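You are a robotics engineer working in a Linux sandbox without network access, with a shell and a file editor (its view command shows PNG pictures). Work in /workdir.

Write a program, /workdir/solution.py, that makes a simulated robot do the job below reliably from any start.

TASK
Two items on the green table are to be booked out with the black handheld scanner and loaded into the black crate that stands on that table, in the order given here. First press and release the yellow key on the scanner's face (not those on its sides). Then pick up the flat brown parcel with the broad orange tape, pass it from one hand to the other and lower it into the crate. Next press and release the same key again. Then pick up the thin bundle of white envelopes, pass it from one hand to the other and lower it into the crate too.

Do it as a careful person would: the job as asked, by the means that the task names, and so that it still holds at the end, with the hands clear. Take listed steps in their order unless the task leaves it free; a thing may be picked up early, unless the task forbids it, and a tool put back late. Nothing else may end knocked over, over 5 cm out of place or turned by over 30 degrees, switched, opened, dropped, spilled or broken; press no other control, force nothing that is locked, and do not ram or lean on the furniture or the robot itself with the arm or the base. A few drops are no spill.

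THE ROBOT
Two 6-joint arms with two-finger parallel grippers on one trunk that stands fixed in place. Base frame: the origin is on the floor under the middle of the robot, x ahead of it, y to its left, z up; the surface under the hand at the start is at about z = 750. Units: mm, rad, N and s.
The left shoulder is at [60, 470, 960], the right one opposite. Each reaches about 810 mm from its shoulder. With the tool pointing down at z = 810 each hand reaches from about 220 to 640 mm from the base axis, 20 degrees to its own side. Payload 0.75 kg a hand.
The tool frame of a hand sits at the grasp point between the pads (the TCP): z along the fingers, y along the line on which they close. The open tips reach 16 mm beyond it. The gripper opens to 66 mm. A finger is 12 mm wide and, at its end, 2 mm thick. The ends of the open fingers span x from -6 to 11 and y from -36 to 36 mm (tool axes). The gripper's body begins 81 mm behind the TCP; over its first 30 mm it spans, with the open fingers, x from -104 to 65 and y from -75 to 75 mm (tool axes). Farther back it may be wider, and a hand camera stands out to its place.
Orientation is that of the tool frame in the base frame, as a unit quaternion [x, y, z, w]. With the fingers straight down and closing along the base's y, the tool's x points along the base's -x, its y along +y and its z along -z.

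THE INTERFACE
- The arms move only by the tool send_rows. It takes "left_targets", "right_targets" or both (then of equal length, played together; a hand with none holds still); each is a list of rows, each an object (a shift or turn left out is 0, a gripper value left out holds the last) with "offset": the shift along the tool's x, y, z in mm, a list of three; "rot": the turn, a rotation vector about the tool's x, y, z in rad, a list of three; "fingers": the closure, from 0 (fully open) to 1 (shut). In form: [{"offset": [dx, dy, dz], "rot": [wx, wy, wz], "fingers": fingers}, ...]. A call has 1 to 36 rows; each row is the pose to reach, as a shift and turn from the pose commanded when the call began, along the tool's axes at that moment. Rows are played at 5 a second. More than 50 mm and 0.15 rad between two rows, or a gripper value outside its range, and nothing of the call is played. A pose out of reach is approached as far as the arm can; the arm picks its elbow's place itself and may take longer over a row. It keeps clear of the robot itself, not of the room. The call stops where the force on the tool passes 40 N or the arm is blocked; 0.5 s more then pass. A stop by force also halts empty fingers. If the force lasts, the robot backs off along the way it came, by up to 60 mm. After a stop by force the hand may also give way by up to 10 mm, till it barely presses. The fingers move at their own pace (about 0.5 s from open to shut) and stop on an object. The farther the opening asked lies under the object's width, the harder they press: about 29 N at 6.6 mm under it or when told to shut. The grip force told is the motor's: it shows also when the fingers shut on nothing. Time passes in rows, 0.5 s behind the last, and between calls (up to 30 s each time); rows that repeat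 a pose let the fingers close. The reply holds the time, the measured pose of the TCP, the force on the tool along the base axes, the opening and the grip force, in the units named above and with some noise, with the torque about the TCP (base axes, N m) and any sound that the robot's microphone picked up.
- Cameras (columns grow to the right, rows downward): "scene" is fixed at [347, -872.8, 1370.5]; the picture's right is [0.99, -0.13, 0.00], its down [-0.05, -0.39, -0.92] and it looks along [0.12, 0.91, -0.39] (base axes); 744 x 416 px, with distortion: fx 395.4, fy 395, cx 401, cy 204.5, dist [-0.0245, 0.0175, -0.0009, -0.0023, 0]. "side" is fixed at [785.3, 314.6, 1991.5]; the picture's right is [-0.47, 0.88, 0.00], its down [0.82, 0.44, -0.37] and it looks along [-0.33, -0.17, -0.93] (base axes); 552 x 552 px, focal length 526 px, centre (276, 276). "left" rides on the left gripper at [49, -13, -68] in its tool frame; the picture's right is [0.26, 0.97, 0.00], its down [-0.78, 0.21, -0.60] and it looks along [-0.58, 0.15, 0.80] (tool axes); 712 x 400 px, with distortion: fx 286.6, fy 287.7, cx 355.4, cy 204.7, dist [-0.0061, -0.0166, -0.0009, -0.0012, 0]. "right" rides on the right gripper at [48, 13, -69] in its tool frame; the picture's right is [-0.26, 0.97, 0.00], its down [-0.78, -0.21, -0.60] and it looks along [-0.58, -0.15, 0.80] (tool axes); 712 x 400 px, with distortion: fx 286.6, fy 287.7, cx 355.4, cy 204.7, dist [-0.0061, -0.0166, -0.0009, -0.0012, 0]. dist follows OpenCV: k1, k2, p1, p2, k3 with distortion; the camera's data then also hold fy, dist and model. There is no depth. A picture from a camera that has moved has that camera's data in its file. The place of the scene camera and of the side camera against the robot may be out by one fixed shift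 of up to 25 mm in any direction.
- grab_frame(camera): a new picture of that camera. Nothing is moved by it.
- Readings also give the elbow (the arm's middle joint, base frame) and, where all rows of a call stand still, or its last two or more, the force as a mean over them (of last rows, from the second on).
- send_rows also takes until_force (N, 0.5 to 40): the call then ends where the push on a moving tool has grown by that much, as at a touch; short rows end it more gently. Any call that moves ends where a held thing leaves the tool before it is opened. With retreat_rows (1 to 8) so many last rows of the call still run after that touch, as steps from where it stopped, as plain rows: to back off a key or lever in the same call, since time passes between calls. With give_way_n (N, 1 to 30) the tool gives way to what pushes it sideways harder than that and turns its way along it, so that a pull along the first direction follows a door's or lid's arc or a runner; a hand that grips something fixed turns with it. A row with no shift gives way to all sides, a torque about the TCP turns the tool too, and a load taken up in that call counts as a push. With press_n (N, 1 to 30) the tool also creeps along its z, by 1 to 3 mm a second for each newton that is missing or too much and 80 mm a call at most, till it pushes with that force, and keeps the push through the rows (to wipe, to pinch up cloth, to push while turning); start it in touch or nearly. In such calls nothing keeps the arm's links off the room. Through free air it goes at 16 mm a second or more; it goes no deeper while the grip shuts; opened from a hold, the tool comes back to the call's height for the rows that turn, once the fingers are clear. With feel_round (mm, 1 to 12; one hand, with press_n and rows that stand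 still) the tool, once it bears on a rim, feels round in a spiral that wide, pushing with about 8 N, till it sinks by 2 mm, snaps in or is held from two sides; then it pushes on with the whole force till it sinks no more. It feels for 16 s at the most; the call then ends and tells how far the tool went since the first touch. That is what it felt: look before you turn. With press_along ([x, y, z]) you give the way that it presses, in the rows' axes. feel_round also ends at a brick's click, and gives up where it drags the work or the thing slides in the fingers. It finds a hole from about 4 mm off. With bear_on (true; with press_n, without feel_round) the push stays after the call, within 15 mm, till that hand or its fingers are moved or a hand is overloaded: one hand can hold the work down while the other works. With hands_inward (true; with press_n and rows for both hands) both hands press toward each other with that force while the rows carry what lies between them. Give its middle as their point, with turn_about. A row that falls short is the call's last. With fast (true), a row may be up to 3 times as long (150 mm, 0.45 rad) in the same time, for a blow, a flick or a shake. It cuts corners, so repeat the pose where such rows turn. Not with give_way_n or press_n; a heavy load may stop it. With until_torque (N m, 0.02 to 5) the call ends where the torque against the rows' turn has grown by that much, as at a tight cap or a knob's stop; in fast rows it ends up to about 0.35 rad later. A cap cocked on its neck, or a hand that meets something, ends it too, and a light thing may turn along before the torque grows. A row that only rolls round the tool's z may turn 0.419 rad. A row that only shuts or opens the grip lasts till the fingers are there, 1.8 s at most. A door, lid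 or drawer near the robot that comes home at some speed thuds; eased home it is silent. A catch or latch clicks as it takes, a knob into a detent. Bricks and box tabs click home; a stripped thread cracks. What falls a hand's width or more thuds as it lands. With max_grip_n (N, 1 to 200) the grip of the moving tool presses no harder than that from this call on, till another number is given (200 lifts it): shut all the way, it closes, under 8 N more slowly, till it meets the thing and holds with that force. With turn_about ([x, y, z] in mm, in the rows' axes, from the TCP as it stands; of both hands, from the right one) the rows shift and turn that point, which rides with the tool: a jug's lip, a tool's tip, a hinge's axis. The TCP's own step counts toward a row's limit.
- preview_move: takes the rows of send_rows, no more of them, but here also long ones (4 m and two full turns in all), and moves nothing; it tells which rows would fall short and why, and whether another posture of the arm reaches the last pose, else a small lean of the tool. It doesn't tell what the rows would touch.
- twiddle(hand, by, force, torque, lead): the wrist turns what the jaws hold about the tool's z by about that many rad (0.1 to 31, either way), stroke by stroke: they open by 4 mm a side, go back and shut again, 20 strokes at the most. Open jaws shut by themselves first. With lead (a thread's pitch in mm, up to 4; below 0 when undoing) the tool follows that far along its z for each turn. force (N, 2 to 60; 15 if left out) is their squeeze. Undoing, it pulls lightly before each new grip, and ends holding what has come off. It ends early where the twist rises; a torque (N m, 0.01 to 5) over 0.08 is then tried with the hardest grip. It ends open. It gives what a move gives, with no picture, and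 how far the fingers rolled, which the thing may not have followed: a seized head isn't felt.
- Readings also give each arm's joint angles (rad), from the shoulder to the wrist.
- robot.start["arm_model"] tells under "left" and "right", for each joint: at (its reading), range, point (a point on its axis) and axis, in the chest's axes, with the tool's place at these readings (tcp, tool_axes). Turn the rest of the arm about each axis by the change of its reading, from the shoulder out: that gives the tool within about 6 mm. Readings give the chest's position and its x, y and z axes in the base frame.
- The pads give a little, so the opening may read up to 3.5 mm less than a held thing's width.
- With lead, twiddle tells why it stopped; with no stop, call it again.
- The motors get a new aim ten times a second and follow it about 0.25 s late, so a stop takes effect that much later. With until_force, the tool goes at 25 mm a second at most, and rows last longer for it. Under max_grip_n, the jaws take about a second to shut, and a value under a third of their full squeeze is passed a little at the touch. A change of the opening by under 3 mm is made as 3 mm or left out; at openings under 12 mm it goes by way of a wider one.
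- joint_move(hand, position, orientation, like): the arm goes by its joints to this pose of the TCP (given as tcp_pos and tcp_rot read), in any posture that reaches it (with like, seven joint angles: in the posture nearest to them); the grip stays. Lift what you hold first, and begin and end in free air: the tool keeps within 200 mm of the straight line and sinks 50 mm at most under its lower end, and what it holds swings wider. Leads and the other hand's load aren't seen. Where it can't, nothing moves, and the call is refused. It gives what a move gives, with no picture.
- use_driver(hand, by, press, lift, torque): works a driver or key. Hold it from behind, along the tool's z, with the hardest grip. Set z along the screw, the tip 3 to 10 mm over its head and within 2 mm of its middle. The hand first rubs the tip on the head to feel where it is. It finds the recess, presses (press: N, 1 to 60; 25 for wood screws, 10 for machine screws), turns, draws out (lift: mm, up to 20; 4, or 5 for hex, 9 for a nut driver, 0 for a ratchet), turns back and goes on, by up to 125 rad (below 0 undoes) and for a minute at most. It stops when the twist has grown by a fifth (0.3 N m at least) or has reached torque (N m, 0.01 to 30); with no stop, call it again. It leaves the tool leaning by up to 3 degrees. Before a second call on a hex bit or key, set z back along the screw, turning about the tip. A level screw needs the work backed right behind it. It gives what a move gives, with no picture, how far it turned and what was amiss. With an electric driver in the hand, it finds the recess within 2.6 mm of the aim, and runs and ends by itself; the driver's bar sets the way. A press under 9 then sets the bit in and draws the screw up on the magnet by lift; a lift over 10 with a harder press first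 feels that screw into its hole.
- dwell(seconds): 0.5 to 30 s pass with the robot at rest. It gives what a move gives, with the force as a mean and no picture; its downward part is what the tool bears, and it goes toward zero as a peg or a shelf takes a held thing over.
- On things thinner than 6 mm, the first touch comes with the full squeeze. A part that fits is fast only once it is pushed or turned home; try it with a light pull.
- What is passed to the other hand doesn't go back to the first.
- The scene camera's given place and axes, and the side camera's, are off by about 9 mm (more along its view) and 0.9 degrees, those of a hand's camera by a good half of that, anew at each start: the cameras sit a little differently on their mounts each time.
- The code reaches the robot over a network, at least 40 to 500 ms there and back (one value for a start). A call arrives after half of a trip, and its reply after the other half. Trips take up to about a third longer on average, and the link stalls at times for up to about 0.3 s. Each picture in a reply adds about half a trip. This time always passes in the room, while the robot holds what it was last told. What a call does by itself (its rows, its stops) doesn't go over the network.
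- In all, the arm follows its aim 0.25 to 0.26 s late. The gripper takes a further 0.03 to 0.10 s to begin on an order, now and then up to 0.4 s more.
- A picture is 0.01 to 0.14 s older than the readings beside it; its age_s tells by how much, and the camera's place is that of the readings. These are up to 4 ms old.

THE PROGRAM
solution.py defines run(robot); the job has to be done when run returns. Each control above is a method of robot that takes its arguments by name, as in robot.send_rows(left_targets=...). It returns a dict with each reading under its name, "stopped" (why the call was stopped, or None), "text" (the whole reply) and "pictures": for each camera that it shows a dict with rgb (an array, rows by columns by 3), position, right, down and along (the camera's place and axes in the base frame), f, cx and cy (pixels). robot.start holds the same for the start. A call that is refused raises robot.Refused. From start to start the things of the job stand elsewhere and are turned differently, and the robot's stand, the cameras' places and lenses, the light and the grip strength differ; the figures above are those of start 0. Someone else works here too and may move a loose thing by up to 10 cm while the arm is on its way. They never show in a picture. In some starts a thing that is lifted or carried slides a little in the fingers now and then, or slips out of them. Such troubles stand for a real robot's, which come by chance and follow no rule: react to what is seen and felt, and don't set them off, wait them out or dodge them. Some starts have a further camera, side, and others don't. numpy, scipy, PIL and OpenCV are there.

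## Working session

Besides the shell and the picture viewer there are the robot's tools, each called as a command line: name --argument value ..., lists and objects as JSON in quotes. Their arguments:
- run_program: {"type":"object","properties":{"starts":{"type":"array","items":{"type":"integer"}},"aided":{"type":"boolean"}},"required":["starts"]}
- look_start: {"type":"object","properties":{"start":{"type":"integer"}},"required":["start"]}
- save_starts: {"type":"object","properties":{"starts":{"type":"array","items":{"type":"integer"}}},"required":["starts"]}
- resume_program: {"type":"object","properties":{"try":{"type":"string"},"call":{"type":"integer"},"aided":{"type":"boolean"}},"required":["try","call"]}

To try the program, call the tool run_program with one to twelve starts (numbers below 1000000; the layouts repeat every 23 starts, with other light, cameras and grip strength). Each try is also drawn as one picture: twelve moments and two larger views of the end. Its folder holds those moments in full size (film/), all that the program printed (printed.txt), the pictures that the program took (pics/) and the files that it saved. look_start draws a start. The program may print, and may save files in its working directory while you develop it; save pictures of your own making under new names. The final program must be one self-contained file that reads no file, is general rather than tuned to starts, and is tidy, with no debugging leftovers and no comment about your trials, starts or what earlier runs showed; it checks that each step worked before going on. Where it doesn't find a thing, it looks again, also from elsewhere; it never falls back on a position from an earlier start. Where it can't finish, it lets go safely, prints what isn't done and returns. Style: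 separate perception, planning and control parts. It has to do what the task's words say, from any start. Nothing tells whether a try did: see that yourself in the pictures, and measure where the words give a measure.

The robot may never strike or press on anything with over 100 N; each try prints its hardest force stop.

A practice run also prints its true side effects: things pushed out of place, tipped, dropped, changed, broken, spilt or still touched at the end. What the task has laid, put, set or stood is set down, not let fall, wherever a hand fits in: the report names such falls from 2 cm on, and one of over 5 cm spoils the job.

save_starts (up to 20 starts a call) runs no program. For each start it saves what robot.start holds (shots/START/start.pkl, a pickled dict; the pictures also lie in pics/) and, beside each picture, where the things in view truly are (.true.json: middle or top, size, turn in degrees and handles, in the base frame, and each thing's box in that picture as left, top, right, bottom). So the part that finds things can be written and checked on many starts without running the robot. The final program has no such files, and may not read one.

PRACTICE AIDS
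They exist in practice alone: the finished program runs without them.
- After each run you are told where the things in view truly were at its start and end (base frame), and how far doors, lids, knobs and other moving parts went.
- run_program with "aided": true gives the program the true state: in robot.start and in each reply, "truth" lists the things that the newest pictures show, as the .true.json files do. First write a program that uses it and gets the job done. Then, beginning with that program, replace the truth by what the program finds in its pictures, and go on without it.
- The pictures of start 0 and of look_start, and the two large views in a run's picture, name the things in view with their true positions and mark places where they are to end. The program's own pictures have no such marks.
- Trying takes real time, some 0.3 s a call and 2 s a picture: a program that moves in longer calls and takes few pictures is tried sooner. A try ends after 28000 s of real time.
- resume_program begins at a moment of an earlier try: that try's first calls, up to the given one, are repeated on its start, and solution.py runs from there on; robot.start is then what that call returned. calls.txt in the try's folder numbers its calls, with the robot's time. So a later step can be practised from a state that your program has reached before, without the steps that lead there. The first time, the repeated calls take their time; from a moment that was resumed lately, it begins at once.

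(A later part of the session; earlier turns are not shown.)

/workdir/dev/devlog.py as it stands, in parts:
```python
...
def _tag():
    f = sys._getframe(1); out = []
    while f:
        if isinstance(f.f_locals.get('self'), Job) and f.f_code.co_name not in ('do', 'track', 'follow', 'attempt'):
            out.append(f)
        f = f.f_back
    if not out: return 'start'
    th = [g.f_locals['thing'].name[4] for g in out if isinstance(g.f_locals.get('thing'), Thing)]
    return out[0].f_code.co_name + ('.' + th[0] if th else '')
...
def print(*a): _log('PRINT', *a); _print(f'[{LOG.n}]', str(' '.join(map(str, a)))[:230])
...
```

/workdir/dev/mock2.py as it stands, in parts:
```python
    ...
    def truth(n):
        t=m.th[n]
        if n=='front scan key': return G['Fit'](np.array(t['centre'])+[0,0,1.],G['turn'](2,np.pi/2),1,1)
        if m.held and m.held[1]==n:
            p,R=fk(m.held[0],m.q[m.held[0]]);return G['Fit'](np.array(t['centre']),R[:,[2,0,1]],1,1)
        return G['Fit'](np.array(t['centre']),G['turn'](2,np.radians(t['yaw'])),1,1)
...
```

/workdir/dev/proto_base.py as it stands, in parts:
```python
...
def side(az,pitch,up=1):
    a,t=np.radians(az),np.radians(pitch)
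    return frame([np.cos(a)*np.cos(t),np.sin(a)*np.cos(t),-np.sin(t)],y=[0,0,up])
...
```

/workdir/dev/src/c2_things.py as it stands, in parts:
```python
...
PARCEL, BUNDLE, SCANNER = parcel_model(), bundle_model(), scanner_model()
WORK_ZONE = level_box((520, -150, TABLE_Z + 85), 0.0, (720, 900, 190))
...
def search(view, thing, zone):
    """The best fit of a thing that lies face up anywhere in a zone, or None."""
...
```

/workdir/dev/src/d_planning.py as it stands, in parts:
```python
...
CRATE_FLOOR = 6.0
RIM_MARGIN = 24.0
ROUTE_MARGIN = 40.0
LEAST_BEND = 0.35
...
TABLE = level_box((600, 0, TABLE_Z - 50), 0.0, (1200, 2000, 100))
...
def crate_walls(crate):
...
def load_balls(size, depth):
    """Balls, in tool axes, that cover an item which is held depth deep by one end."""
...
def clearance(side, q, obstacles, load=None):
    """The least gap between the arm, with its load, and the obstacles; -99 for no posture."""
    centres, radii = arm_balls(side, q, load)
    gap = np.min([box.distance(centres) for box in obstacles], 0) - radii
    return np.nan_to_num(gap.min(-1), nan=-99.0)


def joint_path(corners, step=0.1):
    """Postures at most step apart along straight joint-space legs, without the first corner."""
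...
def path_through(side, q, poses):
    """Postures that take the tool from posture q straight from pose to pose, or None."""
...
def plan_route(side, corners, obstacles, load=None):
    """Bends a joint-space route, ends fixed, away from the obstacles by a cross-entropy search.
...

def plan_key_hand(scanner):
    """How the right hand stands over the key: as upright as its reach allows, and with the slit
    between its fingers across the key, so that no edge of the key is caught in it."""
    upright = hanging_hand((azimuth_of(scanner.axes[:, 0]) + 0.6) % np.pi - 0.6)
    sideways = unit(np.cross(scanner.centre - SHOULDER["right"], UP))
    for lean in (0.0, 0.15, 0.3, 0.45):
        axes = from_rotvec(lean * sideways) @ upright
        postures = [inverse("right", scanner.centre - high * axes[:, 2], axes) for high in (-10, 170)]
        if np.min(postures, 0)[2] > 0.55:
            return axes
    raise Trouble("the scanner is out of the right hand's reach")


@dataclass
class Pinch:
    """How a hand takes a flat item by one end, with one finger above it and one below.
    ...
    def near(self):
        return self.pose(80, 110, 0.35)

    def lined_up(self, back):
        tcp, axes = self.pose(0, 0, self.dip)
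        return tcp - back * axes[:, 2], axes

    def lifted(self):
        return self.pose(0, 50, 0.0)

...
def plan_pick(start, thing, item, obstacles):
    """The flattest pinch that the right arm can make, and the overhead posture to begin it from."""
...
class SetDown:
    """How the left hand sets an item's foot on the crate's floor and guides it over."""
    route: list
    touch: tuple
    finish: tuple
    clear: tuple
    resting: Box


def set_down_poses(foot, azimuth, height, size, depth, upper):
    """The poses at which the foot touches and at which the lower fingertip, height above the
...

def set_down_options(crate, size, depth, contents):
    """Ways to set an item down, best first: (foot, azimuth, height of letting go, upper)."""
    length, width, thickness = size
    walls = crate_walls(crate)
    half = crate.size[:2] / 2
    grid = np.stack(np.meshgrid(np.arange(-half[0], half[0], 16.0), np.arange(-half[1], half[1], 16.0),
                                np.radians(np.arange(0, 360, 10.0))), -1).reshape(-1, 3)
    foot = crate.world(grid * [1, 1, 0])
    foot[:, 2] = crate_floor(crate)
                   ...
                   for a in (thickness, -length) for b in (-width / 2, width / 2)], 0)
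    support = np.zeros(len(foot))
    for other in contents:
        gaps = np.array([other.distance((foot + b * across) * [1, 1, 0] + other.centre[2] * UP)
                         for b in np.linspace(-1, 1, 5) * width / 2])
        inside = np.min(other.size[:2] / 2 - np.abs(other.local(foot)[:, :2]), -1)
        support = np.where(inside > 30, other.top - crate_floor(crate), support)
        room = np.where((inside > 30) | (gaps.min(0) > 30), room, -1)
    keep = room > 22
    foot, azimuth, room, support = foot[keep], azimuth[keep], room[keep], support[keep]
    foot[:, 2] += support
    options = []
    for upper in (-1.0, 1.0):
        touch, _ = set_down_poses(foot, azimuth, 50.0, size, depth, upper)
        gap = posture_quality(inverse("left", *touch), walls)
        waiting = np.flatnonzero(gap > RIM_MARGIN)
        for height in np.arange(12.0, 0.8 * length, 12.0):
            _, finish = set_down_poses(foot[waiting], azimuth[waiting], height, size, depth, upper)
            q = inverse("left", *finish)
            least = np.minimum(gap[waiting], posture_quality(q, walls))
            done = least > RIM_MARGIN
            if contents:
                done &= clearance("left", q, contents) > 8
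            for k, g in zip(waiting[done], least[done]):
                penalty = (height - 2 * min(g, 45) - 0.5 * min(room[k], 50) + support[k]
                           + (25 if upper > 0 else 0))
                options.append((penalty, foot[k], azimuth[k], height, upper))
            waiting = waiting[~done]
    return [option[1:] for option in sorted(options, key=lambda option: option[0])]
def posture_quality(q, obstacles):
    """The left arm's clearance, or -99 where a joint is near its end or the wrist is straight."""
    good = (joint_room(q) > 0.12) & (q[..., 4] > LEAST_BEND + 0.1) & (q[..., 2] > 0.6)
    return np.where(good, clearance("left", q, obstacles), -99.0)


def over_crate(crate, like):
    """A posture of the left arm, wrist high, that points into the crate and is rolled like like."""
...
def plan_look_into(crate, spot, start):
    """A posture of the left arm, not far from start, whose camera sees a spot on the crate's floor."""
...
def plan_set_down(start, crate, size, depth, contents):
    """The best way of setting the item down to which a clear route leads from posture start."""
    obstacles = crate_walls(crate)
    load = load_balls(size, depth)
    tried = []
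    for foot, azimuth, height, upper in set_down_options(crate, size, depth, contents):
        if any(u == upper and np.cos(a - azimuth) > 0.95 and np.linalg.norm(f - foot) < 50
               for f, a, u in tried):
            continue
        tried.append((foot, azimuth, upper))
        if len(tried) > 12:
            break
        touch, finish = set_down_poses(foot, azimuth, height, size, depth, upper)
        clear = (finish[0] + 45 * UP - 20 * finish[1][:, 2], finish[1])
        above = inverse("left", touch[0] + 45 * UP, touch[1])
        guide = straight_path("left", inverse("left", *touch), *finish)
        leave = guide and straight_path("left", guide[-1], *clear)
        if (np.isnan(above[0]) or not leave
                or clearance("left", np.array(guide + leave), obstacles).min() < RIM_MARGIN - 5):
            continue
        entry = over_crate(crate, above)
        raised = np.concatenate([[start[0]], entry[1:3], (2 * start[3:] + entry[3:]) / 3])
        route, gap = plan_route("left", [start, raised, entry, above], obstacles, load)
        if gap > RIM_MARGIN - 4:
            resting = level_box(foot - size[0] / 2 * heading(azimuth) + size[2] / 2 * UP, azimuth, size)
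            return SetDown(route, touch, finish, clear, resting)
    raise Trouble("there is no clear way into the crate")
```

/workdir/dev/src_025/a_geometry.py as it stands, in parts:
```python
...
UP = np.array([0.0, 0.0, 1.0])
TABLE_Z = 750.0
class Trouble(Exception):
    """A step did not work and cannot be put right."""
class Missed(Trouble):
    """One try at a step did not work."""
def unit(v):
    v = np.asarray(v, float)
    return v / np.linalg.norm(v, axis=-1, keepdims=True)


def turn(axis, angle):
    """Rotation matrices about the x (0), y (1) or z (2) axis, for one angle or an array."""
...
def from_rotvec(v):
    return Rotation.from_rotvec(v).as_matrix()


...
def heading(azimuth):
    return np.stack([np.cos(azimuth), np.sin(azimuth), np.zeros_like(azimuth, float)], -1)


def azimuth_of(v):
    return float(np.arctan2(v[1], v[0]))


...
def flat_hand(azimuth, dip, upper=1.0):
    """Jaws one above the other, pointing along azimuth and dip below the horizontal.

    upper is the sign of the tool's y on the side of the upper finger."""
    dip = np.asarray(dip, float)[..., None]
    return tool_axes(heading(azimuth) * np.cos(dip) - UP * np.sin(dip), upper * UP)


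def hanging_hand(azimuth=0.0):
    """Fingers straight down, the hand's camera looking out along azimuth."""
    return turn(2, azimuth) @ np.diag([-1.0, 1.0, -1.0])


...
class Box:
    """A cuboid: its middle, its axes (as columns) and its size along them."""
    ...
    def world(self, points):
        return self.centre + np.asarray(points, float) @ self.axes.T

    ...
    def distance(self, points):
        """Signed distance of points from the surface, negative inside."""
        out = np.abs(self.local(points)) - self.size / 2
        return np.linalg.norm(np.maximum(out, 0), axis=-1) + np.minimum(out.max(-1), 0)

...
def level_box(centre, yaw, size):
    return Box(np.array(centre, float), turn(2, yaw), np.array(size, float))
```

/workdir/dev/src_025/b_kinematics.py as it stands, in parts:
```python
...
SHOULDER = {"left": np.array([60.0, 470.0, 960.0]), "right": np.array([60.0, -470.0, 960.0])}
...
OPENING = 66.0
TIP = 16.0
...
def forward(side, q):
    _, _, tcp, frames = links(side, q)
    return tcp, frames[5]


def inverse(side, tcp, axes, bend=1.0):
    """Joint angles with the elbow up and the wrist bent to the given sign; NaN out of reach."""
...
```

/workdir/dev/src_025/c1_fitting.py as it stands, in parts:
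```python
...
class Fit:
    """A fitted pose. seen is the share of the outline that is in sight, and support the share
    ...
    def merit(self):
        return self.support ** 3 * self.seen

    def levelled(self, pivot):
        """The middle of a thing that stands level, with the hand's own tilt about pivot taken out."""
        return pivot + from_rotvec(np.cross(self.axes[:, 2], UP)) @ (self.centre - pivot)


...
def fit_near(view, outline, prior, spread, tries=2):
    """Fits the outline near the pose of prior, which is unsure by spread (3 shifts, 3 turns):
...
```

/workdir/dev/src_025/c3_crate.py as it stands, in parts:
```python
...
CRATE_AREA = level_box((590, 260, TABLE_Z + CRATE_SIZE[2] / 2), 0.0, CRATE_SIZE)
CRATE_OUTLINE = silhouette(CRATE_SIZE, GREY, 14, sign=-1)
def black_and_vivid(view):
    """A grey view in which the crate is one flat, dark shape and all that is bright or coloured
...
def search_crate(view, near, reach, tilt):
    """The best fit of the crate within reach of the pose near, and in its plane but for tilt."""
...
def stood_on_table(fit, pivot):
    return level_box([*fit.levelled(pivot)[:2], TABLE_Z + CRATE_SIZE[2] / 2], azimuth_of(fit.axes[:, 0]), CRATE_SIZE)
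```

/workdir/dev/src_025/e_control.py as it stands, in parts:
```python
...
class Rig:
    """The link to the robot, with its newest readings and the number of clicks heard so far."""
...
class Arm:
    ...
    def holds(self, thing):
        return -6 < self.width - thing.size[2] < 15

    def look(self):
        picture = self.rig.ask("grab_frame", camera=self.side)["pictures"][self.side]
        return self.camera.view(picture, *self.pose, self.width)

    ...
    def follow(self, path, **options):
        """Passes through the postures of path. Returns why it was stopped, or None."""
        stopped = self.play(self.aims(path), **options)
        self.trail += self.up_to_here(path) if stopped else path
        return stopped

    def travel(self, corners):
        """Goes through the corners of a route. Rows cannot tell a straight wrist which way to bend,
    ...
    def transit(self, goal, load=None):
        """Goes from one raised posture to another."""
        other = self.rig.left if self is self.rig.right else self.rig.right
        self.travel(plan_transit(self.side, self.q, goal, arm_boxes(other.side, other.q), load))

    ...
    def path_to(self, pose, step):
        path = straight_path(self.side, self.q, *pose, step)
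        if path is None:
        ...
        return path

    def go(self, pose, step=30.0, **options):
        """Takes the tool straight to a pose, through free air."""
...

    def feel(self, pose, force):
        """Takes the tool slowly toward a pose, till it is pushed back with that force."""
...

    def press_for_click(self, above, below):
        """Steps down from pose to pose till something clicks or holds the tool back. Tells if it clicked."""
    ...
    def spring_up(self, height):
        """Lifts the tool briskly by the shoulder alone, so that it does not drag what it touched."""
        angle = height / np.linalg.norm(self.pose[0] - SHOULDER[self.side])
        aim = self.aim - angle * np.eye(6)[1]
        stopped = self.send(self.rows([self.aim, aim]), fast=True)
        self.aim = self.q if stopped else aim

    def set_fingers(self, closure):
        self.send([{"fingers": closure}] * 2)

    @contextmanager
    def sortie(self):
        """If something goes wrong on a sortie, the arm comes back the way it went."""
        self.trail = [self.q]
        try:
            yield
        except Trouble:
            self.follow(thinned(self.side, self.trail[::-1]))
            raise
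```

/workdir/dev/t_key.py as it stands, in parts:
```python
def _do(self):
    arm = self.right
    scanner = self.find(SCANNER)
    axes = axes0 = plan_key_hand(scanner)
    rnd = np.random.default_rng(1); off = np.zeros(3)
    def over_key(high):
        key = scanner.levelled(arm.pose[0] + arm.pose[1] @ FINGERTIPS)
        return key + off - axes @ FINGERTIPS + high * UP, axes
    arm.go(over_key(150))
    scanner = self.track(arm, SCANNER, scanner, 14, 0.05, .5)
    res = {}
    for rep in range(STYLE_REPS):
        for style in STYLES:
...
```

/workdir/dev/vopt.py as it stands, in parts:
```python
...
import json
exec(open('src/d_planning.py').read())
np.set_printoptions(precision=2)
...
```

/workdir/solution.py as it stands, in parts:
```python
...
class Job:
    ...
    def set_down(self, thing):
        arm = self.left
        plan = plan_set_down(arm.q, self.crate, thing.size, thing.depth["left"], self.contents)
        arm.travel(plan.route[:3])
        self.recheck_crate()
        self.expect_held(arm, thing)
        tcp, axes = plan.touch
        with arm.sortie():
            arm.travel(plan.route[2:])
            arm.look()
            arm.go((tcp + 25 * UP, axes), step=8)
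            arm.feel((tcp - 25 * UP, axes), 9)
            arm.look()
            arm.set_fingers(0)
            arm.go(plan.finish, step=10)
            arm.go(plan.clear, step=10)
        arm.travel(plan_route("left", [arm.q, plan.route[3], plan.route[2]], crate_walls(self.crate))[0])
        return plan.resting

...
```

View /workdir/start0/pics/000_side.png

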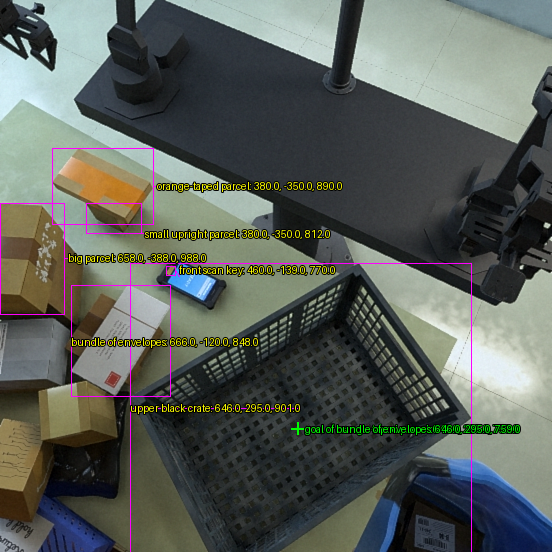

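View /workdir/start0/pics/000_scene.png

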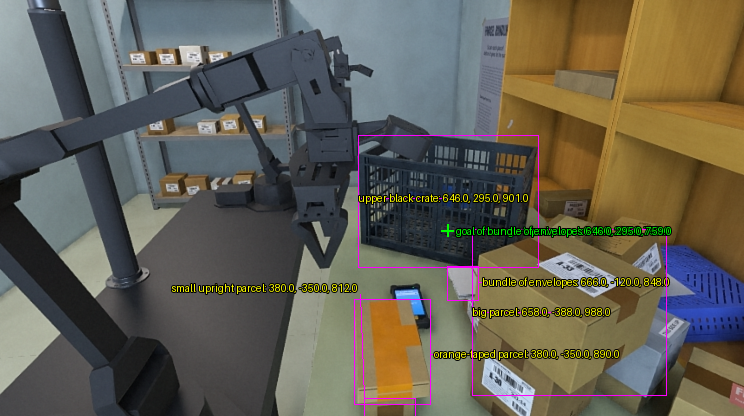

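```bash
cd /workdir/dev; python - <<'E'
def sub(f, a, b):
    s=open(f).read(); assert s.count(a)==1, (f,a,s.count(a))
    open(f,'w').write(s.replace(a,b))
f='src/d_planning.py'
s=open(f).read()
a=s.index('def plan_key_hand'); b=s.index('@dataclass\nclass Pinch')
s=s[:a]+'''def plan_key_hand(scanner):
    """How the right hand stands over the key. The slit between its fingers lies across the key, so
    that no edge of the key is caught in it, and it leans, so that one fingertip alone touches."""
    upright = hanging_hand((azimuth_of(scanner.axes[:, 0]) + 0.6) % np.pi - 0.6)
    outward = scanner.centre - SHOULDER["right"]
    leaning = upright @ turn(0, -np.copysign(0.2, upright[:, 1] @ outward))
    for stretch in (0.0, 0.15, 0.3, 0.45):
        axes = from_rotvec(stretch * unit(np.cross(outward, UP))) @ leaning
        postures = [inverse("right", scanner.centre + high * UP, axes) for high in (-10, 170)]
        if np.min(postures, 0)[2] > 0.55:
            return axes
    raise Trouble("the scanner is out of the right hand's reach")


'''+s[b:]
open(f,'w').write(s)
sub(f,'''    touch: tuple
    finish: tuple
    clear: tuple
    resting: Box
''','''    touch: tuple
    finish: tuple
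    resting: Box
''')
sub(f,'''def set_down_options(''','''def drawn_clear(tcp, axes):
    return tcp + 45 * UP - 20 * axes[:, 2], axes


def set_down_options(''')
sub(f,'''        clear = (finish[0] + 45 * UP - 20 * finish[1][:, 2], finish[1])
''','')
sub(f,'guide[-1], *clear)','guide[-1], *drawn_clear(*finish))')
sub(f,'SetDown(route, touch, finish, clear, resting)','SetDown(route, touch, finish, resting)')
sub(f,'''    raise Trouble("there is no clear way into the crate")
''','''    raise Trouble("there is no clear way into the crate")


def plan_lay_aside(size, depth, obstacles):
    """The posture over, and the two poses at, the roomiest place on the table for the left hand's item."""
    grid = np.array(list(product(range(340, 520, 20), range(-200, 400, 20), range(-120, 121, 10))), float)
    foot, azimuth = grid * [1, 1, 0] + TABLE_Z * UP, np.radians(grid[:, 2])
    touch, finish = set_down_poses(foot, azimuth, 36.0, size, depth, -1.0)
    above, load = inverse("left", touch[0] + 250 * UP, touch[1]), load_balls(size, depth)
    room = np.min([clearance("left", above, obstacles, load), posture_quality(inverse("left", *finish), obstacles),
                   clearance("left", inverse("left", *touch), obstacles, load),
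                   (foot - size[0] * heading(azimuth))[:, 0] - 290], 0)
    best = room.argmax()
    if room[best] < 10:
        raise Trouble("there is no room on the table")
    return above[best], (touch[0][best], touch[1][best]), (finish[0][best], finish[1][best])
''')
E
cat > src/f_task.py <<'E'
# ======================================================================================
# The job
# ======================================================================================

ATTEMPTS = 4
HANDOVER = np.array([340.0, 0.0, 1230.0])
PARKED = np.array([0.15, -0.35, 1.0, 0.3, 1.6, 0.5])
FINGERTIPS = np.array([3.5, 0.0, TIP])
LOOKOUTS = [((300, -170, 1160), 0.0), ((250, -340, 1160), 0.0), ((230, -90, 1150), 0.3), ((420, -300, 1160), 0.0)]
CRATE_LOOKOUTS = np.array([[0.29, -0.38, 0.91, 0.31, 1.6, 1.97], [0.05, -0.49, 1.13, -0.22, 1.78, -1.8]])
CRATE_WATCH = np.array([0.61, -0.05, 1.19, -0.11, 1.1, -1.66])


def attempt(step, *arguments):
    """Does a step, anew where it was missed."""
    for _ in range(ATTEMPTS - 1):
        try:
            return step(*arguments)
        except Missed as miss:
            print(f"Trying again, as {miss}.")
    return step(*arguments)


def track(arm, thing, prior, shift, tilt, least):
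    """Looks for a thing near the pose of prior, which is unsure by shift and tilt."""
    fit = fit_near(arm.look(), thing.outline, prior, [shift] * 3 + [tilt] * 3, tries=3)
    if fit.support < least or fit.seen < 0.3:
        raise Missed(f"the {arm.side} camera does not show {thing.name} where expected")
    return fit


def expect_held(arm, thing):
    if not arm.holds(thing):
        raise Missed(f"the {arm.side} hand has lost {thing.name}")


def close_on(arm, pinch, least):
    arm.go(pinch.lined_up(65), step=20)
    pinch.item = track(arm, pinch.thing, pinch.item, 4, 0.02, least)
    arm.go(pinch.lined_up(0), step=12)
    arm.set_fingers(1)
    if not arm.holds(pinch.thing):
        arm.set_fingers(0)
        raise Missed(f"the {arm.side} hand did not catch hold of {pinch.thing.name}")


def guide_down(arm, touch, finish):
    """Stands the held item on its foot, and lets it down on the lower finger."""
    tcp, axes = touch
    arm.go((tcp + 25 * UP, axes), step=8)
    arm.feel((tcp - 25 * UP, axes), 9)
    arm.set_fingers(0)
    arm.go(finish, step=10)
    arm.go(drawn_clear(*finish), step=10)


class Job:
    """The steps of the job, and what has been seen on the way."""

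    def __init__(self, robot):
        self.rig = Rig(robot)
        self.left, self.right = self.rig.left, self.rig.right
        self.crate = self.crate_as_watched = self.scanner = self.last_pick = None
        self.contents = []

    def steps(self):
        yield "finding the crate", self.find_crate
        for thing in (PARCEL, BUNDLE):
            yield f"pressing the key for {thing.name}", self.press_key
            yield f"passing {thing.name} from hand to hand", self.pass_to_left, thing
            yield f"lowering {thing.name} into the crate", self.put_in_crate, thing

    def find(self, thing):
        fits = []
        for place, azimuth in LOOKOUTS:
            self.right.transit(inverse("right", np.array(place, float), hanging_hand(azimuth)))
            fit = search(self.right.look(), thing, WORK_ZONE)
            if fit and fit.support > 0.72 and fit.seen > 0.7:
                return fit
            if fit and fit.support > 0.62 and fit.seen > 0.5:
                fits.append(fit)
        if not fits:
            raise Missed(f"{thing.name} cannot be found")
        return max(fits, key=Fit.merit)

    def find_crate(self):
        """The left camera places the crate for the left arm. The right one notes how it sees it."""
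        fits = []
        for q in CRATE_LOOKOUTS:
            self.left.transit(q)
            fits.append((search_crate(black_and_vivid(self.left.look()), CRATE_AREA, 240, 0.035), self.left.pose[0]))
            if fits[-1][0].support > 0.72:
                break
        fit, pivot = max(fits, key=lambda entry: entry[0].merit())
        if fit.support < 0.5:
            raise Missed("the crate cannot be found")
        self.crate = stood_on_table(fit, pivot)
        self.left.transit(PARKED)
        self.right.transit(CRATE_WATCH)
        self.crate_as_watched = search_crate(black_and_vivid(self.right.look()), self.crate, 45, 0.035)

    def press_key(self):
        arm = self.right
        scanner = self.find(SCANNER)
        lookout = arm.pose
        axes = plan_key_hand(scanner)

        def over_key(high):
            key = scanner.levelled(arm.pose[0] + arm.pose[1] @ FINGERTIPS)
            return key + high * UP - axes @ FINGERTIPS, axes

        with arm.sortie():
            for high, step, shift, tilt in ((150, 30, 14, 0.05), (70, 30, 7, 0.04), (32, 10, 3, 0.03)):
                arm.go(over_key(high), step=step)
                scanner = track(arm, SCANNER, scanner, shift, tilt, 0.8)
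            arm.go(over_key(11), step=7, fingers=1)
            if not arm.press_for_click(over_key(4), over_key(-25)):
                raise Missed("the key did not click")
        arm.spring_up(130)
        self.scanner = Box(scanner.centre + scanner.axes @ [59, 0, -10.5], scanner.axes, SCANNER.size)
        arm.follow(arm.path_to(lookout, 40), fingers=0)

    def pick_up(self, thing):
        arm = self.right
        arm.open_if_shut()
        item = self.find(thing)
        pinch, overhead = plan_pick(arm.q, thing, item, [TABLE, self.scanner] + crate_walls(self.crate))
        arm.transit(overhead)
        with arm.sortie():
            arm.go(pinch.near())
            pinch.item = track(arm, thing, pinch.item, 16, 0.06, 0.5)
            close_on(arm, pinch, 0.4)
        arm.follow(arm.path_to(pinch.lifted(), 12))
        arm.follow(arm.path_to(pinch.carried(), 30))
        if not arm.holds(thing):
            arm.go(pinch.carried())
        self.last_pick = pinch, arm.q
        expect_held(arm, thing)

    def hand_over(self, thing):
        giver, taker = self.right, self.left
        reach = thing.size[0] / 2 - thing.depth["right"]
        offer = inverse("right", HANDOVER - [0, reach, 0], flat_hand(np.pi / 2, 0.0))
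        giver.transit(offer, load_balls(thing.size, thing.depth["right"]))
        expect_held(giver, thing)
        tcp, axes = giver.pose
        item = Box(tcp + reach * axes[:, 2], axes[:, [2, 0, 1]], thing.size)
        pinch = Pinch("left", thing, item, -np.pi / 2)
        taker.transit(inverse("left", *pinch.pose(100, 110, 0.35)))
        with taker.sortie():
            pinch.item = track(taker, thing, pinch.item, 20, 0.09, 0.45)
            taker.go(pinch.pose(80, 55, 0.15))
            pinch.item = track(taker, thing, pinch.item, 6, 0.03, 0.45)
            close_on(taker, pinch, 0.2)
        giver.set_fingers(0)
        tcp, axes = giver.pose
        giver.follow(giver.path_to((tcp - 60 * axes[:, 2], axes), 15))
        giver.follow(giver.path_to((tcp - 120 * axes[:, 2] + 70 * UP, flat_hand(np.pi / 2, 0.25)), 30))

    def pass_to_left(self, thing):
        if not self.right.holds(thing):
            self.pick_up(thing)
        self.hand_over(thing)

    def recheck_crate(self):
        """Looks whether the crate still stands where it stood, and follows it if not."""
        self.right.transit(CRATE_WATCH)
        view, before = black_and_vivid(self.right.look()), self.crate_as_watched
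        if fit_near(view, CRATE_OUTLINE, before, [3] * 3 + [0.008] * 3).support > 0.75 * before.support:
            return
        now = search_crate(view, before, 150, 0.008)
        shift = (now.centre - before.centre) * [1, 1, 0]
        swing = turn(2, (azimuth_of(now.axes[:, 0]) - azimuth_of(before.axes[:, 0]) + np.pi / 2) % np.pi - np.pi / 2)
        if now.support > 0.7 * before.support and (np.linalg.norm(shift) > 12 or abs(swing[0, 1]) > 0.05):
            self.crate, *self.contents = (
                Box(self.crate.centre + shift + swing @ (box.centre - self.crate.centre), swing @ box.axes, box.size)
                for box in [self.crate] + self.contents)
            self.crate_as_watched = now
            raise Missed("the crate has been moved")

    def set_down(self, thing):
        arm = self.left
        plan = plan_set_down(arm.q, self.crate, thing.size, thing.depth["left"], self.contents)
        arm.travel(plan.route[:3])
        self.recheck_crate()
        expect_held(arm, thing)
        with arm.sortie():
            arm.travel(plan.route[2:])
            guide_down(arm, plan.touch, plan.finish)
        arm.travel(plan_route("left", [arm.q, plan.route[3], plan.route[2]], crate_walls(self.crate))[0])
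        return plan.resting

    def seen_in_crate(self, thing, spot):
        arm = self.left
        floor = Box(self.crate.centre - 120 * UP, self.crate.axes, self.crate.size * [1.2, 1.2, 0.3])
        for place in (spot, self.crate.world([110, 0, -140]), self.crate.world([-110, 0, -140])):
            arm.transit(plan_look_into(self.crate, place, arm.q))
            fit = search(arm.look(), thing, floor)
            if fit and fit.support > 0.65:
                return Box(fit.centre, fit.axes, thing.size)
        return None

    def put_in_crate(self, thing):
        if self.left.holds(thing):
            resting = self.set_down(thing)
            seen = self.seen_in_crate(thing, resting.centre)
            if not seen:
                print(f"Let go of {thing.name} on the crate's floor, but cannot make that out there.")
            elif np.linalg.norm(seen.centre - resting.centre) > 60:
                resting = seen
        else:
            self.left.set_fingers(0)
            resting = self.seen_in_crate(thing, self.crate.centre - 140 * UP)
            if not resting:
                raise Trouble(f"{thing.name} fell outside the crate")
        self.contents.append(resting)
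        self.left.transit(PARKED)

    def let_go(self):
        """The right hand puts its item back where it was. The left one lays it on the table."""
        if not self.last_pick:
            return
        pinch, carried = self.last_pick
        thing, depth = pinch.thing, pinch.thing.depth["left"]
        if self.right.holds(thing):
            tcp, axes = pinch.lined_up(0)
            self.right.transit(carried, load_balls(thing.size, thing.depth["right"]))
            self.right.go(pinch.lifted())
            self.right.go((tcp, axes), step=8)
            self.right.set_fingers(0)
            for pose in (pinch.lined_up(65), pinch.near(), pinch.overhead()):
                self.right.go(pose)
        elif self.left.holds(thing):
            above, touch, finish = plan_lay_aside(thing.size, depth, [self.crate, self.scanner])
            self.right.transit(PARKED * [-1, 1, 1, 1, 1, 1])
            self.left.travel(plan_route("left", np.linspace(self.left.q, above, 4), [self.crate],
                                        load_balls(thing.size, depth))[0])
            guide_down(self.left, touch, finish)
            self.left.go(forward("left", above))


def run(robot):
    job = Job(robot)
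    steps = list(job.steps())
    try:
        while steps:
            attempt(*steps[0][1:])
            steps.pop(0)
    except Trouble as trouble:
        print(f"Stopped, as {trouble}. Not done: {'; '.join(name for name, *_ in steps)}.")
        try:
            job.let_go()
        except Trouble as hindrance:
            print(f"Could not put the item down and draw back, as {hindrance}.")
E
python - <<'E'
def sub(f, a, b):
    s=open(f).read(); assert s.count(a)==1, (f,a,s.count(a))
    open(f,'w').write(s.replace(a,b))
sub('/workdir/dev/src/e_control.py','''    @contextmanager
''','''    def open_if_shut(self):
        if self.width < OPENING - 2:
            self.set_fingers(0)

    @contextmanager
''')
sub('/workdir/dev/src/f_task.py','''        arm = self.right
        scanner = self.find(SCANNER)
''','''        arm = self.right
        arm.open_if_shut()
        scanner = self.find(SCANNER)
''')
sub('/workdir/dev/devlog.py',"""        if isinstance(f.f_locals.get('self'), Job) and f.f_code.co_name not in ('do', 'track', 'follow', 'attempt'):""","""        if isinstance(f.f_locals.get('self'), Job) or f.f_code.co_name in ('close_on', 'guide_down'):""")
E
./build.sh devlog.py; timeout 550 python mock2.py 0 1 2 3 4 5 6 7 8 2>&1 | tail -30; cat mock.py
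```

```text
  CLOSE right scanner -12 [ 413. -182.  782.] dip 0 1.0 -70 dip 10 -1.0 110 t 189 cpu 3
start 5
  CLOSE right scanner 9 [ 406. -185.  804.]
  CLOSE right scanner 3 [ 405. -185.  797.]
  CLOSE right scanner -3 [ 413. -182.  792.]
  CLOSE right scanner -7 [ 413. -182.  787.]
  CLOSE right table 11 [ 413. -182.  785.]
  CLOSE right scanner -12 [ 413. -182.  782.] dip 0 1.0 -70
  CLOSE left crate 12 [602. 134. 889.] dip 10 -1.0 110
  CLOSE left crate 8 [624. 140. 892.] t 198 cpu 3
start 6
  CLOSE right scanner 10 [ 456. -135.  805.]
  CLOSE right scanner 3 [ 456. -134.  798.]
  CLOSE right scanner -3 [ 459. -136.  792.]
  CLOSE right scanner -8 [ 459. -136.  787.]
  CLOSE right table 13 [ 459. -136.  787.] dip 0 1.0 -10 dip 10 -1.0 110 t 190 cpu 3
start 7
  CLOSE right scanner 9 [ 406. -185.  804.]
  CLOSE right scanner 3 [ 405. -185.  797.]
  CLOSE right scanner -3 [ 413. -182.  792.]
  CLOSE right scanner -7 [ 413. -182.  787.]
  CLOSE right table 11 [ 413. -182.  785.]
  CLOSE right scanner -12 [ 413. -182.  782.] dip 0 1.0 -70 dip 10 -1.0 110 t 195 cpu 3
start 8
  CLOSE right scanner 10 [ 406. -135.  804.]
  CLOSE right scanner 3 [ 405. -135.  797.]
  CLOSE right scanner -2 [ 413. -132.  793.]
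  CLOSE right scanner -7 [ 413. -132.  788.]
  CLOSE right table 11 [ 413. -132.  786.]
  CLOSE right scanner -12 [ 413. -132.  783.] dip 0 1.0 -10 dip 10 -1.0 110 t 188 cpu 2
"""Kinematic stand-in: checks reachability and row limits offline."""
import sys,runpy,pickle,json,glob,numpy as np
sys.path.insert(0,'/workdir/dev')
from kin import *
class Refused(Exception): pass
class Mock:
    Refused=Refused
    def __init__(s,i):
        s.start=pickle.load(open(f'/workdir/shots/{i}/start.pkl','rb'));th={}
        for f in glob.glob(f'/workdir/shots/{i}/pics/*.true.json'):
            for t in json.load(open(f))['things']: th[t['name']]=t
        s.th=th;s.start['truth']=list(th.values());s.q={h:six(s.start[h+'_joint angles']) for h in SH};s.t=0;s.w={h:66 for h in SH};s.held=None
        G=s.G={};exec(''.join(open(f'/workdir/dev/src/{n}.py').read() for n in ('a_geometry','b_kinematics','c1_fitting','c2_things','d_planning')),G);lb=G['level_box'];c=th['upper black crate']
        o=np.array(th['front scan key']['centre'])-[460,-139,770];s.worst={}
        s.obst={'crate':G['crate_walls'](lb(c['centre'],np.radians(c['yaw']),c['size'])),'big':[lb(o+[658,-388,988],-1.152,[200,190,120]),lb(o+[646,-374,839],-1.047,[150,168,178])],
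          'tall':[lb(o+[842,-93,860],0,[130,130,222])],'scanner':[lb(o+[460,-80,760],0,[80,160,21])],'table':[lb([700,0,700],0,[1000,1500,100])],'upright':[lb(o+[380,-350,812],0,[85,85,125])],'heldp':[lb(o+[670,-150,795],0,[147,145,91])]}
    def reply(s):
        r={'clock':s.t,'stopped':None,'text':'','pictures':{},'truth':list(s.th.values())}
        for h in SH:
            p,R=fk(h,s.q[h]);r[h+'_tcp_pos']=p.round(1).tolist();r[h+'_tcp_rot']=Rot.from_matrix(R).as_quat().tolist();r[h+'_joint angles']=seven(s.q[h]);r[h+'_wrist_force']=[0,0,0];r[h+'_width']=s.w[h];r[h+'_gripper_force']=0
        if np.linalg.norm(np.array(r['right_tcp_pos'])-s.th['front scan key']['centre'])<16: r['heard']='click'
        if s.held:
            h,n,o=s.held;p,R=fk(h,s.q[h]);s.th[n]=dict(s.th[n]);c=s.th[n]['centre']=(p+R@o).round().tolist();hh=s.th[n]['size'][2]/2;s.th[n]['foot_top_z']=[c[2]-hh,c[2]+hh];r['truth']=list(s.th.values())
        return r
    def grab_frame(s,camera): return {'pictures':{camera:s.start['pictures'][camera]},'stopped':None,'truth':list(s.th.values())}
    def dwell(s,seconds): return s.reply()
    def goto(s,h,p,R,like):
        qs=ik(h,p,R)
        if not qs: raise RuntimeError(f'unreachable {p}')
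        q=min(qs,key=lambda x:np.abs(x-like).sum())
        G=s.G;qq=np.linspace(s.q[h],q,12 if np.abs(q-s.q[h]).max()>.2 else 2);load=None
        if s.held and s.held[0]==h: load=G['load_balls'](s.th[s.held[1]]['size'],28)
        for n,bs in s.obst.items():
            g=G['clearance'](h,qq,bs,load if n in ('crate','big','scanner') else None).min()
            if n!='heldp' and (n not in ('scanner','table') or R[2,2]>-.98) and g<13 and g<s.worst.get((h,n),99)-4: s.worst[h,n]=g;print('\n  CLOSE',h,n,round(g),p.round(),end='')
        s.q[h]=q
    def joint_move(s,hand,position,orientation,like):
        s.goto(hand,np.array(position),Rot.from_quat(orientation).as_matrix(),six(like));s.t+=1.5;return s.reply()
    def send_rows(s,left_targets=None,right_targets=None,**kw):
        for h,rows in (('left',left_targets),('right',right_targets)):
            if not rows: continue
            assert len(rows)<=36,len(rows)
            p0,R0=fk(h,s.q[h])
            for r in rows:
                q0=s.q[h];s.goto(h,p0+R0@r.get('offset',[0,0,0]),R0@Rot.from_rotvec(r.get('rot',[0,0,0])).as_matrix(),q0)
                if np.abs(s.q[h]-q0).max()>0.35: print('JUMP',q0.round(2),s.q[h].round(2))
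                if 'fingers' in r:
                    s.w[h]=66*(1-r['fingers']);p,R=fk(h,s.q[h])
                    if r['fingers']==1:
                        for n in ('orange-taped parcel','bundle of envelopes'):
                            if np.linalg.norm(p-s.th[n]['centre'])<110: s.held=(h,n,R.T@(s.th[n]['centre']-p));s.w[h]=s.th[n]['size'][2]
                    elif s.held and s.held[0]==h: s.held=None
            s.t+=0.5+0.2*len(rows)
        return s.reply()
if __name__=='__main__':
    import os;os.chdir('/tmp')
    for i in sys.argv[1:]: runpy.run_path('/workdir/solution.py')['run'](Mock(int(i)))
```

```bash
cd /workdir/dev; sed -i "s/if n!='heldp' and (n not in ('scanner','table') or R\[2,2\]>-.98)/if n!='heldp' and (n not in ('scanner','table') or R[2,2]>-.9)/" mock.py
cat > t_letgo.py <<'E'

_ho, _psd = Job.hand_over, plan_set_down
def _mode(): return MODES[[k for k in MODES if abs(LOG.truth['upper black crate']['centre'][0] - k) < 2][0]]
def _hand_over(self, thing):
    _cur.append(thing)
    if _mode() == ('R', thing.name[4]):
        self.right.transit(inverse("right", HANDOVER - [0, 80, 0], flat_hand(np.pi / 2, 0.0)), load_balls(thing.size, 25))
        raise Trouble('forced')
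    _ho(self, thing)
def plan_set_down(*a):
    if _mode() == ('L', _cur[-1].name[4]): raise Trouble('forced')
    return _psd(*a)
Job.hand_over = _hand_over; _cur = []
MODES = {646: ('R', 'p'), 573: ('L', 'p'), 520: ('R', 'e'), 631: ('L', 'e'), 489: ('L', 'p')}
E
cat src/[a-f]*.py t_letgo.py devlog.py > /workdir/solution.py; timeout 300 python - <<'E'
import sys; sys.argv=['x']
import types
mod=types.ModuleType('sol');sys.modules['sol']=mod;G=mod.__dict__
import glob,json,numpy as np
exec(''.join(open(f).read() for f in sorted(glob.glob('/workdir/dev/src/[a-f]*.py'))),G)
for i in range(23):
    th={}
    for f in glob.glob(f'/workdir/shots/{i}/pics/*.true.json'):
        for t in json.load(open(f))['things']: th[t['name']]=t
    c=th['upper black crate'];crate=G['level_box'](c['centre'],np.radians(c['yaw']),c['size']);k=np.array(th['front scan key']['centre'])
    sc=G['level_box'](k+[0,59,-10],np.pi/2,[160,80,21])
    try:
        a,t,f=G['plan_lay_aside'](G['PARCEL'].size,28,[crate,sc]);print(i,t[0].round()[:2],round(np.degrees(G['azimuth_of'](t[1][:,2]))),end=' | ')
    except G['Trouble'] as e: print(i,'none',end=' | ')
E
```

```text
0 [340. -32.] -90 | 1 none | 2 none | 3 [340. 468.] -90 | 4 none | 5 [365. 467.] -80 | 6 none | 7 none | 8 none | 9 none | 10 none | 11 [340. 468.] -90 | 12 none | 13 [325. 347.] -80 | 14 none | 15 [417. 110.] 20 | 16 [345. 253.] 80 | 17 none | 18 none | 19 none | 20 none | 21 none | 22 [340.  48.] -90 | 
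```

```bash
cd /workdir/dev; cat > load.py <<'E'
import sys,types,glob,json,numpy as np
mod=types.ModuleType('sol');sys.modules['sol']=mod;G=mod.__dict__
exec(''.join(open(f).read() for f in sorted(glob.glob('/workdir/dev/src/[a-f]*.py'))),G)
globals().update({k:v for k,v in G.items() if not k.startswith('__')})
def things(i):
    th={}
    for f in glob.glob(f'/workdir/shots/{i}/pics/*.true.json'):
        for t in json.load(open(f))['things']: th[t['name']]=t
    return th
def layout(i):
    th=things(i);c=th['upper black crate'];k=np.array(th['front scan key']['centre'])
    return level_box(c['centre'],np.radians(c['yaw']),c['size']),level_box(k+[0,59,-10],np.pi/2,[160,80,21])
E
timeout 500 python - <<'E'
from load import *
size,depth=PARCEL.size,28
for i in range(23):
    crate,sc=layout(i);obst=[crate,sc]
    grid = np.array(list(product(range(320, 560, 20), range(-280, 440, 20), range(-120, 121, 10), (36,84,132))), float)
    foot, azimuth = np.c_[grid[:,:2],np.full(len(grid),TABLE_Z)], np.radians(grid[:, 2])
    touch, _ = set_down_poses(foot, azimuth, 36.0, size, depth, -1.0)
    load=load_balls(size,depth);out=[]
    for h in (36.,84.,132.):
        _,finish=set_down_poses(foot, azimuth, h, size, depth, -1.0)
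        room=np.min([posture_quality(inverse("left", *finish), obst),clearance("left", inverse("left", *touch), obst, load),(foot - size[0] * heading(azimuth))[:, 0] - 290,
            np.min([b.distance(foot-s*heading(azimuth)+10*UP) for b in obst for s in (50,150)],0)-60],0)
        out.append(round(room.max()))
    print(i,out,end=' | ')
E
cat tplan.py
```

```text
0 [44, 44, 44] | 1 [7, 7, 7] | 2 [38, 38, 38] | 3 [65, 65, 65] | 4 [2, 10, 10] | 5 [80, 80, 80] | 6 [1, 9, 0] | 7 [-5, -5, -10] | 8 [19, 19, 19] | 9 [25, 30, 30] | 10 [30, 30, 30] | 11 [65, 65, 65] | 12 [35, 35, 35] | 13 [40, 46, 46] | 14 [2, 2, 6] | 15 [10, 11, 11] | 16 [65, 67, 69] | 17 [2, 15, 15] | 18 [30, 30, 30] | 19 [30, 30, 31] | 20 [51, 51, 51] | 21 [30, 30, 31] | 22 [65, 66, 66] | import time,sys,json,glob
exec(''.join(open(f'src/{n}.py').read() for n in ('a_geometry','b_kinematics','d_planning')))
def truth(i):
    th={}
    for f in glob.glob(f'../shots/{i}/pics/*.true.json'):
        for t in json.load(open(f))['things']: th[t['name']]=t
    return th
start=inverse('left',np.array([340,75,1235.]),flat_hand(-np.pi/2,0,-1));print(start)
for i in range(23):
    t=truth(i)['upper black crate'];cr=level_box(t['centre'],np.radians(t['yaw']),t['size']);cont=[];s=f'{i} '
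    for size in ((204,108,31),(224,114,14)):
        t0=time.time()
        try:
            p=plan_set_down(start,cr,np.array(size,float),30,cont,[]);cont=[p.resting]
            q=inverse('left',*p.finish);tip=p.finish[0]+p.finish[1]@[0,33,16]
            gap=clearance('left',np.array(joint_path(p.route,.03)),crate_walls(cr),load_balls(size,30)).min()
            s+=f'| rest {p.resting.centre.round()} az {np.degrees(p.resting.yaw):.0f} up {-np.sign(p.finish[1][2,1]):.0f} tcp_h {p.finish[0][2]-756:.0f} gap {gap:.0f} {clearance("left",q,crate_walls(cr)):.0f} t={time.time()-t0:.1f} '
        except Trouble as e: s+=f'| FAIL {time.time()-t0:.1f} n={len(set_down_options(cr,np.array(size,float),30,cont))}'
    print(s)
```

```bash
cd /workdir/dev; cat > tplan.py <<'E'
from load import *
import time
from multiprocessing import Pool
start=inverse('left',np.array([340,75,1235.]),flat_hand(-np.pi/2,0,-1))
def one(k):
    r=np.random.default_rng(k);crate,sc=layout(k%23)
    d=heading(np.array(r.uniform(0,6.28)))*r.uniform(40,100)
    cr=level_box(crate.centre+d,crate.yaw+r.normal()*.1,crate.size);cont=[];out=[]
    for th in (PARCEL,BUNDLE):
        t0=time.time()
        try:
            p=plan_set_down(start,cr,th.size,th.depth['left'],cont);cont=[p.resting]
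            out.append((round(p.finish[0][2]-756),round(time.time()-t0,1)))
        except Trouble as e: out.append((-1,len(set_down_options(cr,th.size,30,cont))))
    return k,cr.centre[:2].round(),round(np.degrees(cr.yaw)),out
R=Pool(2).map(one,range(138))
for r in R:
    if any(o[0]<0 for o in r[3]): print(r)
h=np.array([[o[0] for o in r[3]] for r in R]);print(np.percentile(h[h>0],[10,50,90,100]), max(o[1] for r in R for o in r[3] if o[0]>0))
E
OMP_NUM_THREADS=1 timeout 550 python tplan.py
```

```text
(3, array([704., 299.]), 151, [(-1, 0), (131, 0.6)])
(5, array([661.,  64.]), -1, [(-1, 0), (-1, 0)])
(11, array([703., 307.]), -21, [(-1, 0), (131, 0.6)])
(13, array([737., 188.]), -163, [(-1, 0), (-1, 0)])
(28, array([686.,  72.]), -1, [(-1, 0), (-1, 0)])
(34, array([747., 258.]), -13, [(-1, 0), (-1, 0)])
(41, array([634., 298.]), -103, [(-1, 0), (-1, 0)])
(51, array([686., 126.]), 0, [(-1, 0), (-1, 0)])
(64, array([619., 298.]), -111, [(-1, 0), (131, 0.7)])
(72, array([678., 237.]), 152, [(-1, 0), (131, 0.6)])
(74, array([687., 103.]), 4, [(-1, 0), (-1, 0)])
(82, array([768., 255.]), -162, [(-1, 0), (-1, 0)])
(85, array([701., 329.]), 102, [(-1, 0), (-1, 0)])
(93, array([645., 371.]), -88, [(-1, 0), (131, 0.6)])
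(118, array([744., 230.]), 150, [(-1, 0), (-1, 0)])
(119, array([673., 245.]), -21, [(-1, 0), (131, 0.6)])
(120, array([657., 112.]), 0, [(-1, 0), (-1, 0)])
(126, array([751., 260.]), -32, [(-1, 0), (-1, 0)])
(133, array([622., 312.]), -109, [(-1, 0), (131, 0.6)])
[ 88. 100. 121. 141.] 0.9
```

```bash
cd /workdir/dev; python - <<'E'
def sub(f, a, b):
    s=open(f).read(); assert s.count(a)==1, (f,a,s.count(a))
    open(f,'w').write(s.replace(a,b))
f='src/d_planning.py'
sub(f,"RIM_MARGIN = 24.0\n","RIM_MARGINS = (24.0, 16.0, 8.0)\n")
sub(f,"def set_down_options(crate, size, depth, contents):","def set_down_options(crate, size, depth, contents, margin):")
sub(f,"keep = room > 22","keep = room > margin - 2")
sub(f,"gap > RIM_MARGIN)","gap > margin)")
sub(f,"least > RIM_MARGIN","least > margin")
s=open(f).read()
a=s.index('def plan_set_down')
s=s[:a]+'''def routed_set_down(start, crate, size, depth, contents, margin):
    """The best way of setting the item down to which a clear route leads from posture start, or None."""
    obstacles = crate_walls(crate)
    load = load_balls(size, depth)
    tried = []
    for foot, azimuth, height, upper in set_down_options(crate, size, depth, contents, margin):
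        if any(u == upper and np.cos(a - azimuth) > 0.95 and np.linalg.norm(f - foot) < 50
               for f, a, u in tried):
            continue
        tried.append((foot, azimuth, upper))
        if len(tried) > 12:
            break
        touch, finish = set_down_poses(foot, azimuth, height, size, depth, upper)
        above = inverse("left", touch[0] + 45 * UP, touch[1])
        guide = path_through("left", inverse("left", *touch), [finish, drawn_clear(*finish)])
        if np.isnan(above[0]) or guide is None or clearance("left", guide, obstacles).min() < margin - 5:
            continue
        entry = over_crate(crate, above)
        raised = np.concatenate([[start[0]], entry[1:3], (2 * start[3:] + entry[3:]) / 3])
        route, gap = plan_route("left", [start, raised, entry, above], obstacles, load)
        if gap > margin - 4:
            resting = level_box(foot - size[0] / 2 * heading(azimuth) + size[2] / 2 * UP, azimuth, size)
            return SetDown(route, touch, finish, resting)
    return None


def plan_set_down(start, crate, size, depth, contents):
    """A way of setting the item down in the crate, with the widest margin that leaves one."""
    for margin in RIM_MARGINS:
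        plan = routed_set_down(start, crate, size, depth, contents, margin)
        if plan:
            return plan
    raise Trouble("there is no clear way into the crate")


def plan_lay_aside(start, size, depth, obstacles):
    """How the left hand lays its item down on the roomiest place along the table's near side."""
    grid = np.array(list(product(range(320, 560, 20), range(-280, 440, 20), range(-120, 121, 10))), float)
    foot, azimuth = grid * [1, 1, 0] + TABLE_Z * UP, np.radians(grid[:, 2])
    ahead, load = heading(azimuth), load_balls(size, depth)
    touch, finish = set_down_poses(foot, azimuth, 60.0, size, depth, -1.0)
    above = inverse("left", touch[0] + 45 * UP, touch[1])
    room = np.min([clearance("left", inverse("left", *touch), obstacles, load), clearance("left", above, obstacles),
                   posture_quality(inverse("left", *finish), obstacles), (foot - size[0] * ahead)[:, 0] - 290,
                   *(box.distance(foot - size[0] / 2 * ahead) - size[1] / 2 for box in obstacles)], 0)
    k = room.argmax()
    if room[k] < -10:
        raise Trouble("there is no room on the table")
    route, _ = plan_route("left", np.linspace(start, above[k], 5), obstacles, load)
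    return SetDown(route, (touch[0][k], touch[1][k]), (finish[0][k], finish[1][k]), None)
'''
open(f,'w').write(s)
f='src/f_task.py'
sub(f,'''            above, touch, finish = plan_lay_aside(thing.size, depth, [self.crate, self.scanner])
            self.right.transit(PARKED * [-1, 1, 1, 1, 1, 1])
            self.left.travel(plan_route("left", np.linspace(self.left.q, above, 4), [self.crate],
                                        load_balls(thing.size, depth))[0])
            guide_down(self.left, touch, finish)
            self.left.go(forward("left", above))
''','''            plan = plan_lay_aside(self.left.q, thing.size, thing.depth["left"], [self.crate, self.scanner])
            self.right.transit(PARKED)
            self.left.travel(plan.route)
            guide_down(self.left, plan)
            self.left.travel(plan.route[::-1])
''')
sub(f,'''        thing, depth = pinch.thing, pinch.thing.depth["left"]
''','''        thing = pinch.thing
''')
sub(f,'def guide_down(arm, touch, finish):','def guide_down(arm, plan):')
sub(f,'tcp, axes = touch\n','tcp, axes = plan.touch\n')
sub(f,'''    arm.go(finish, step=10)
    arm.go(drawn_clear(*finish), step=10)''','''    arm.go(plan.finish, step=10)
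    arm.go(drawn_clear(*plan.finish), step=10)''')
sub(f,'guide_down(arm, plan.touch, plan.finish)','guide_down(arm, plan)')
E
sed -i 's/len(set_down_options(cr,th.size,30,cont))/len(set_down_options(cr,th.size,30,cont,8))/' tplan.py; OMP_NUM_THREADS=1 timeout 550 python tplan.py
timeout 300 python - <<'E'
from load import *
start=inverse('left',np.array([340,75,1235.]),flat_hand(-np.pi/2,0,-1))
for i in range(23):
    crate,sc=layout(i)
    try:
        p=plan_lay_aside(start,PARCEL.size,28,[crate,sc]);print(i,p.touch[0].round()[:2],round(np.degrees(azimuth_of(p.touch[1][:,2]))),round(clearance('left',np.array(joint_path(p.route,.03)),[crate],load_balls(PARCEL.size,28)).min()),end=' | ')
    except Trouble: print(i,'none',end=' | ')
print(forward('right',PARKED)[0],forward('left',PARKED)[0])
E
```

```text
(34, array([747., 258.]), -13, [(-1, 0), (131, 0.9)])
[ 88. 109. 131. 182.] 0.9
0 [335. 507.] -100 41 | 1 [ 325. -173.] -80 115 | 2 [340. 508.] -90 38 | 3 [335. 507.] -100 51 | 4 [433.  15.] -10 15 | 5 [420. 508.] -90 60 | 6 [ 356. -164.] -60 31 | 7 [ 305. -173.] -80 50 | 8 [320. 152.] 90 19 | 9 [ 320. -152.] -90 71 | 10 [ 320. -152.] -90 76 | 11 [335. 507.] -100 44 | 12 [345. 507.] -80 35 | 13 [335. 153.] 100 46 | 14 [540. 508.] -90 2 | 15 [320. 132.] 90 27 | 16 [355. 173.] 100 67 | 17 [ 325. -173.] -80 34 | 18 [ 320. -152.] -90 77 | 19 [ 320. -152.] -90 88 | 20 [540. 508.] -90 38 | 21 [ 320. -152.] -90 120 | 22 [350. 177.] 110 66 | [ 330.91779452 -369.39463969 1381.00578477] [ 330.91779452  369.39463969 1381.00578477]
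```

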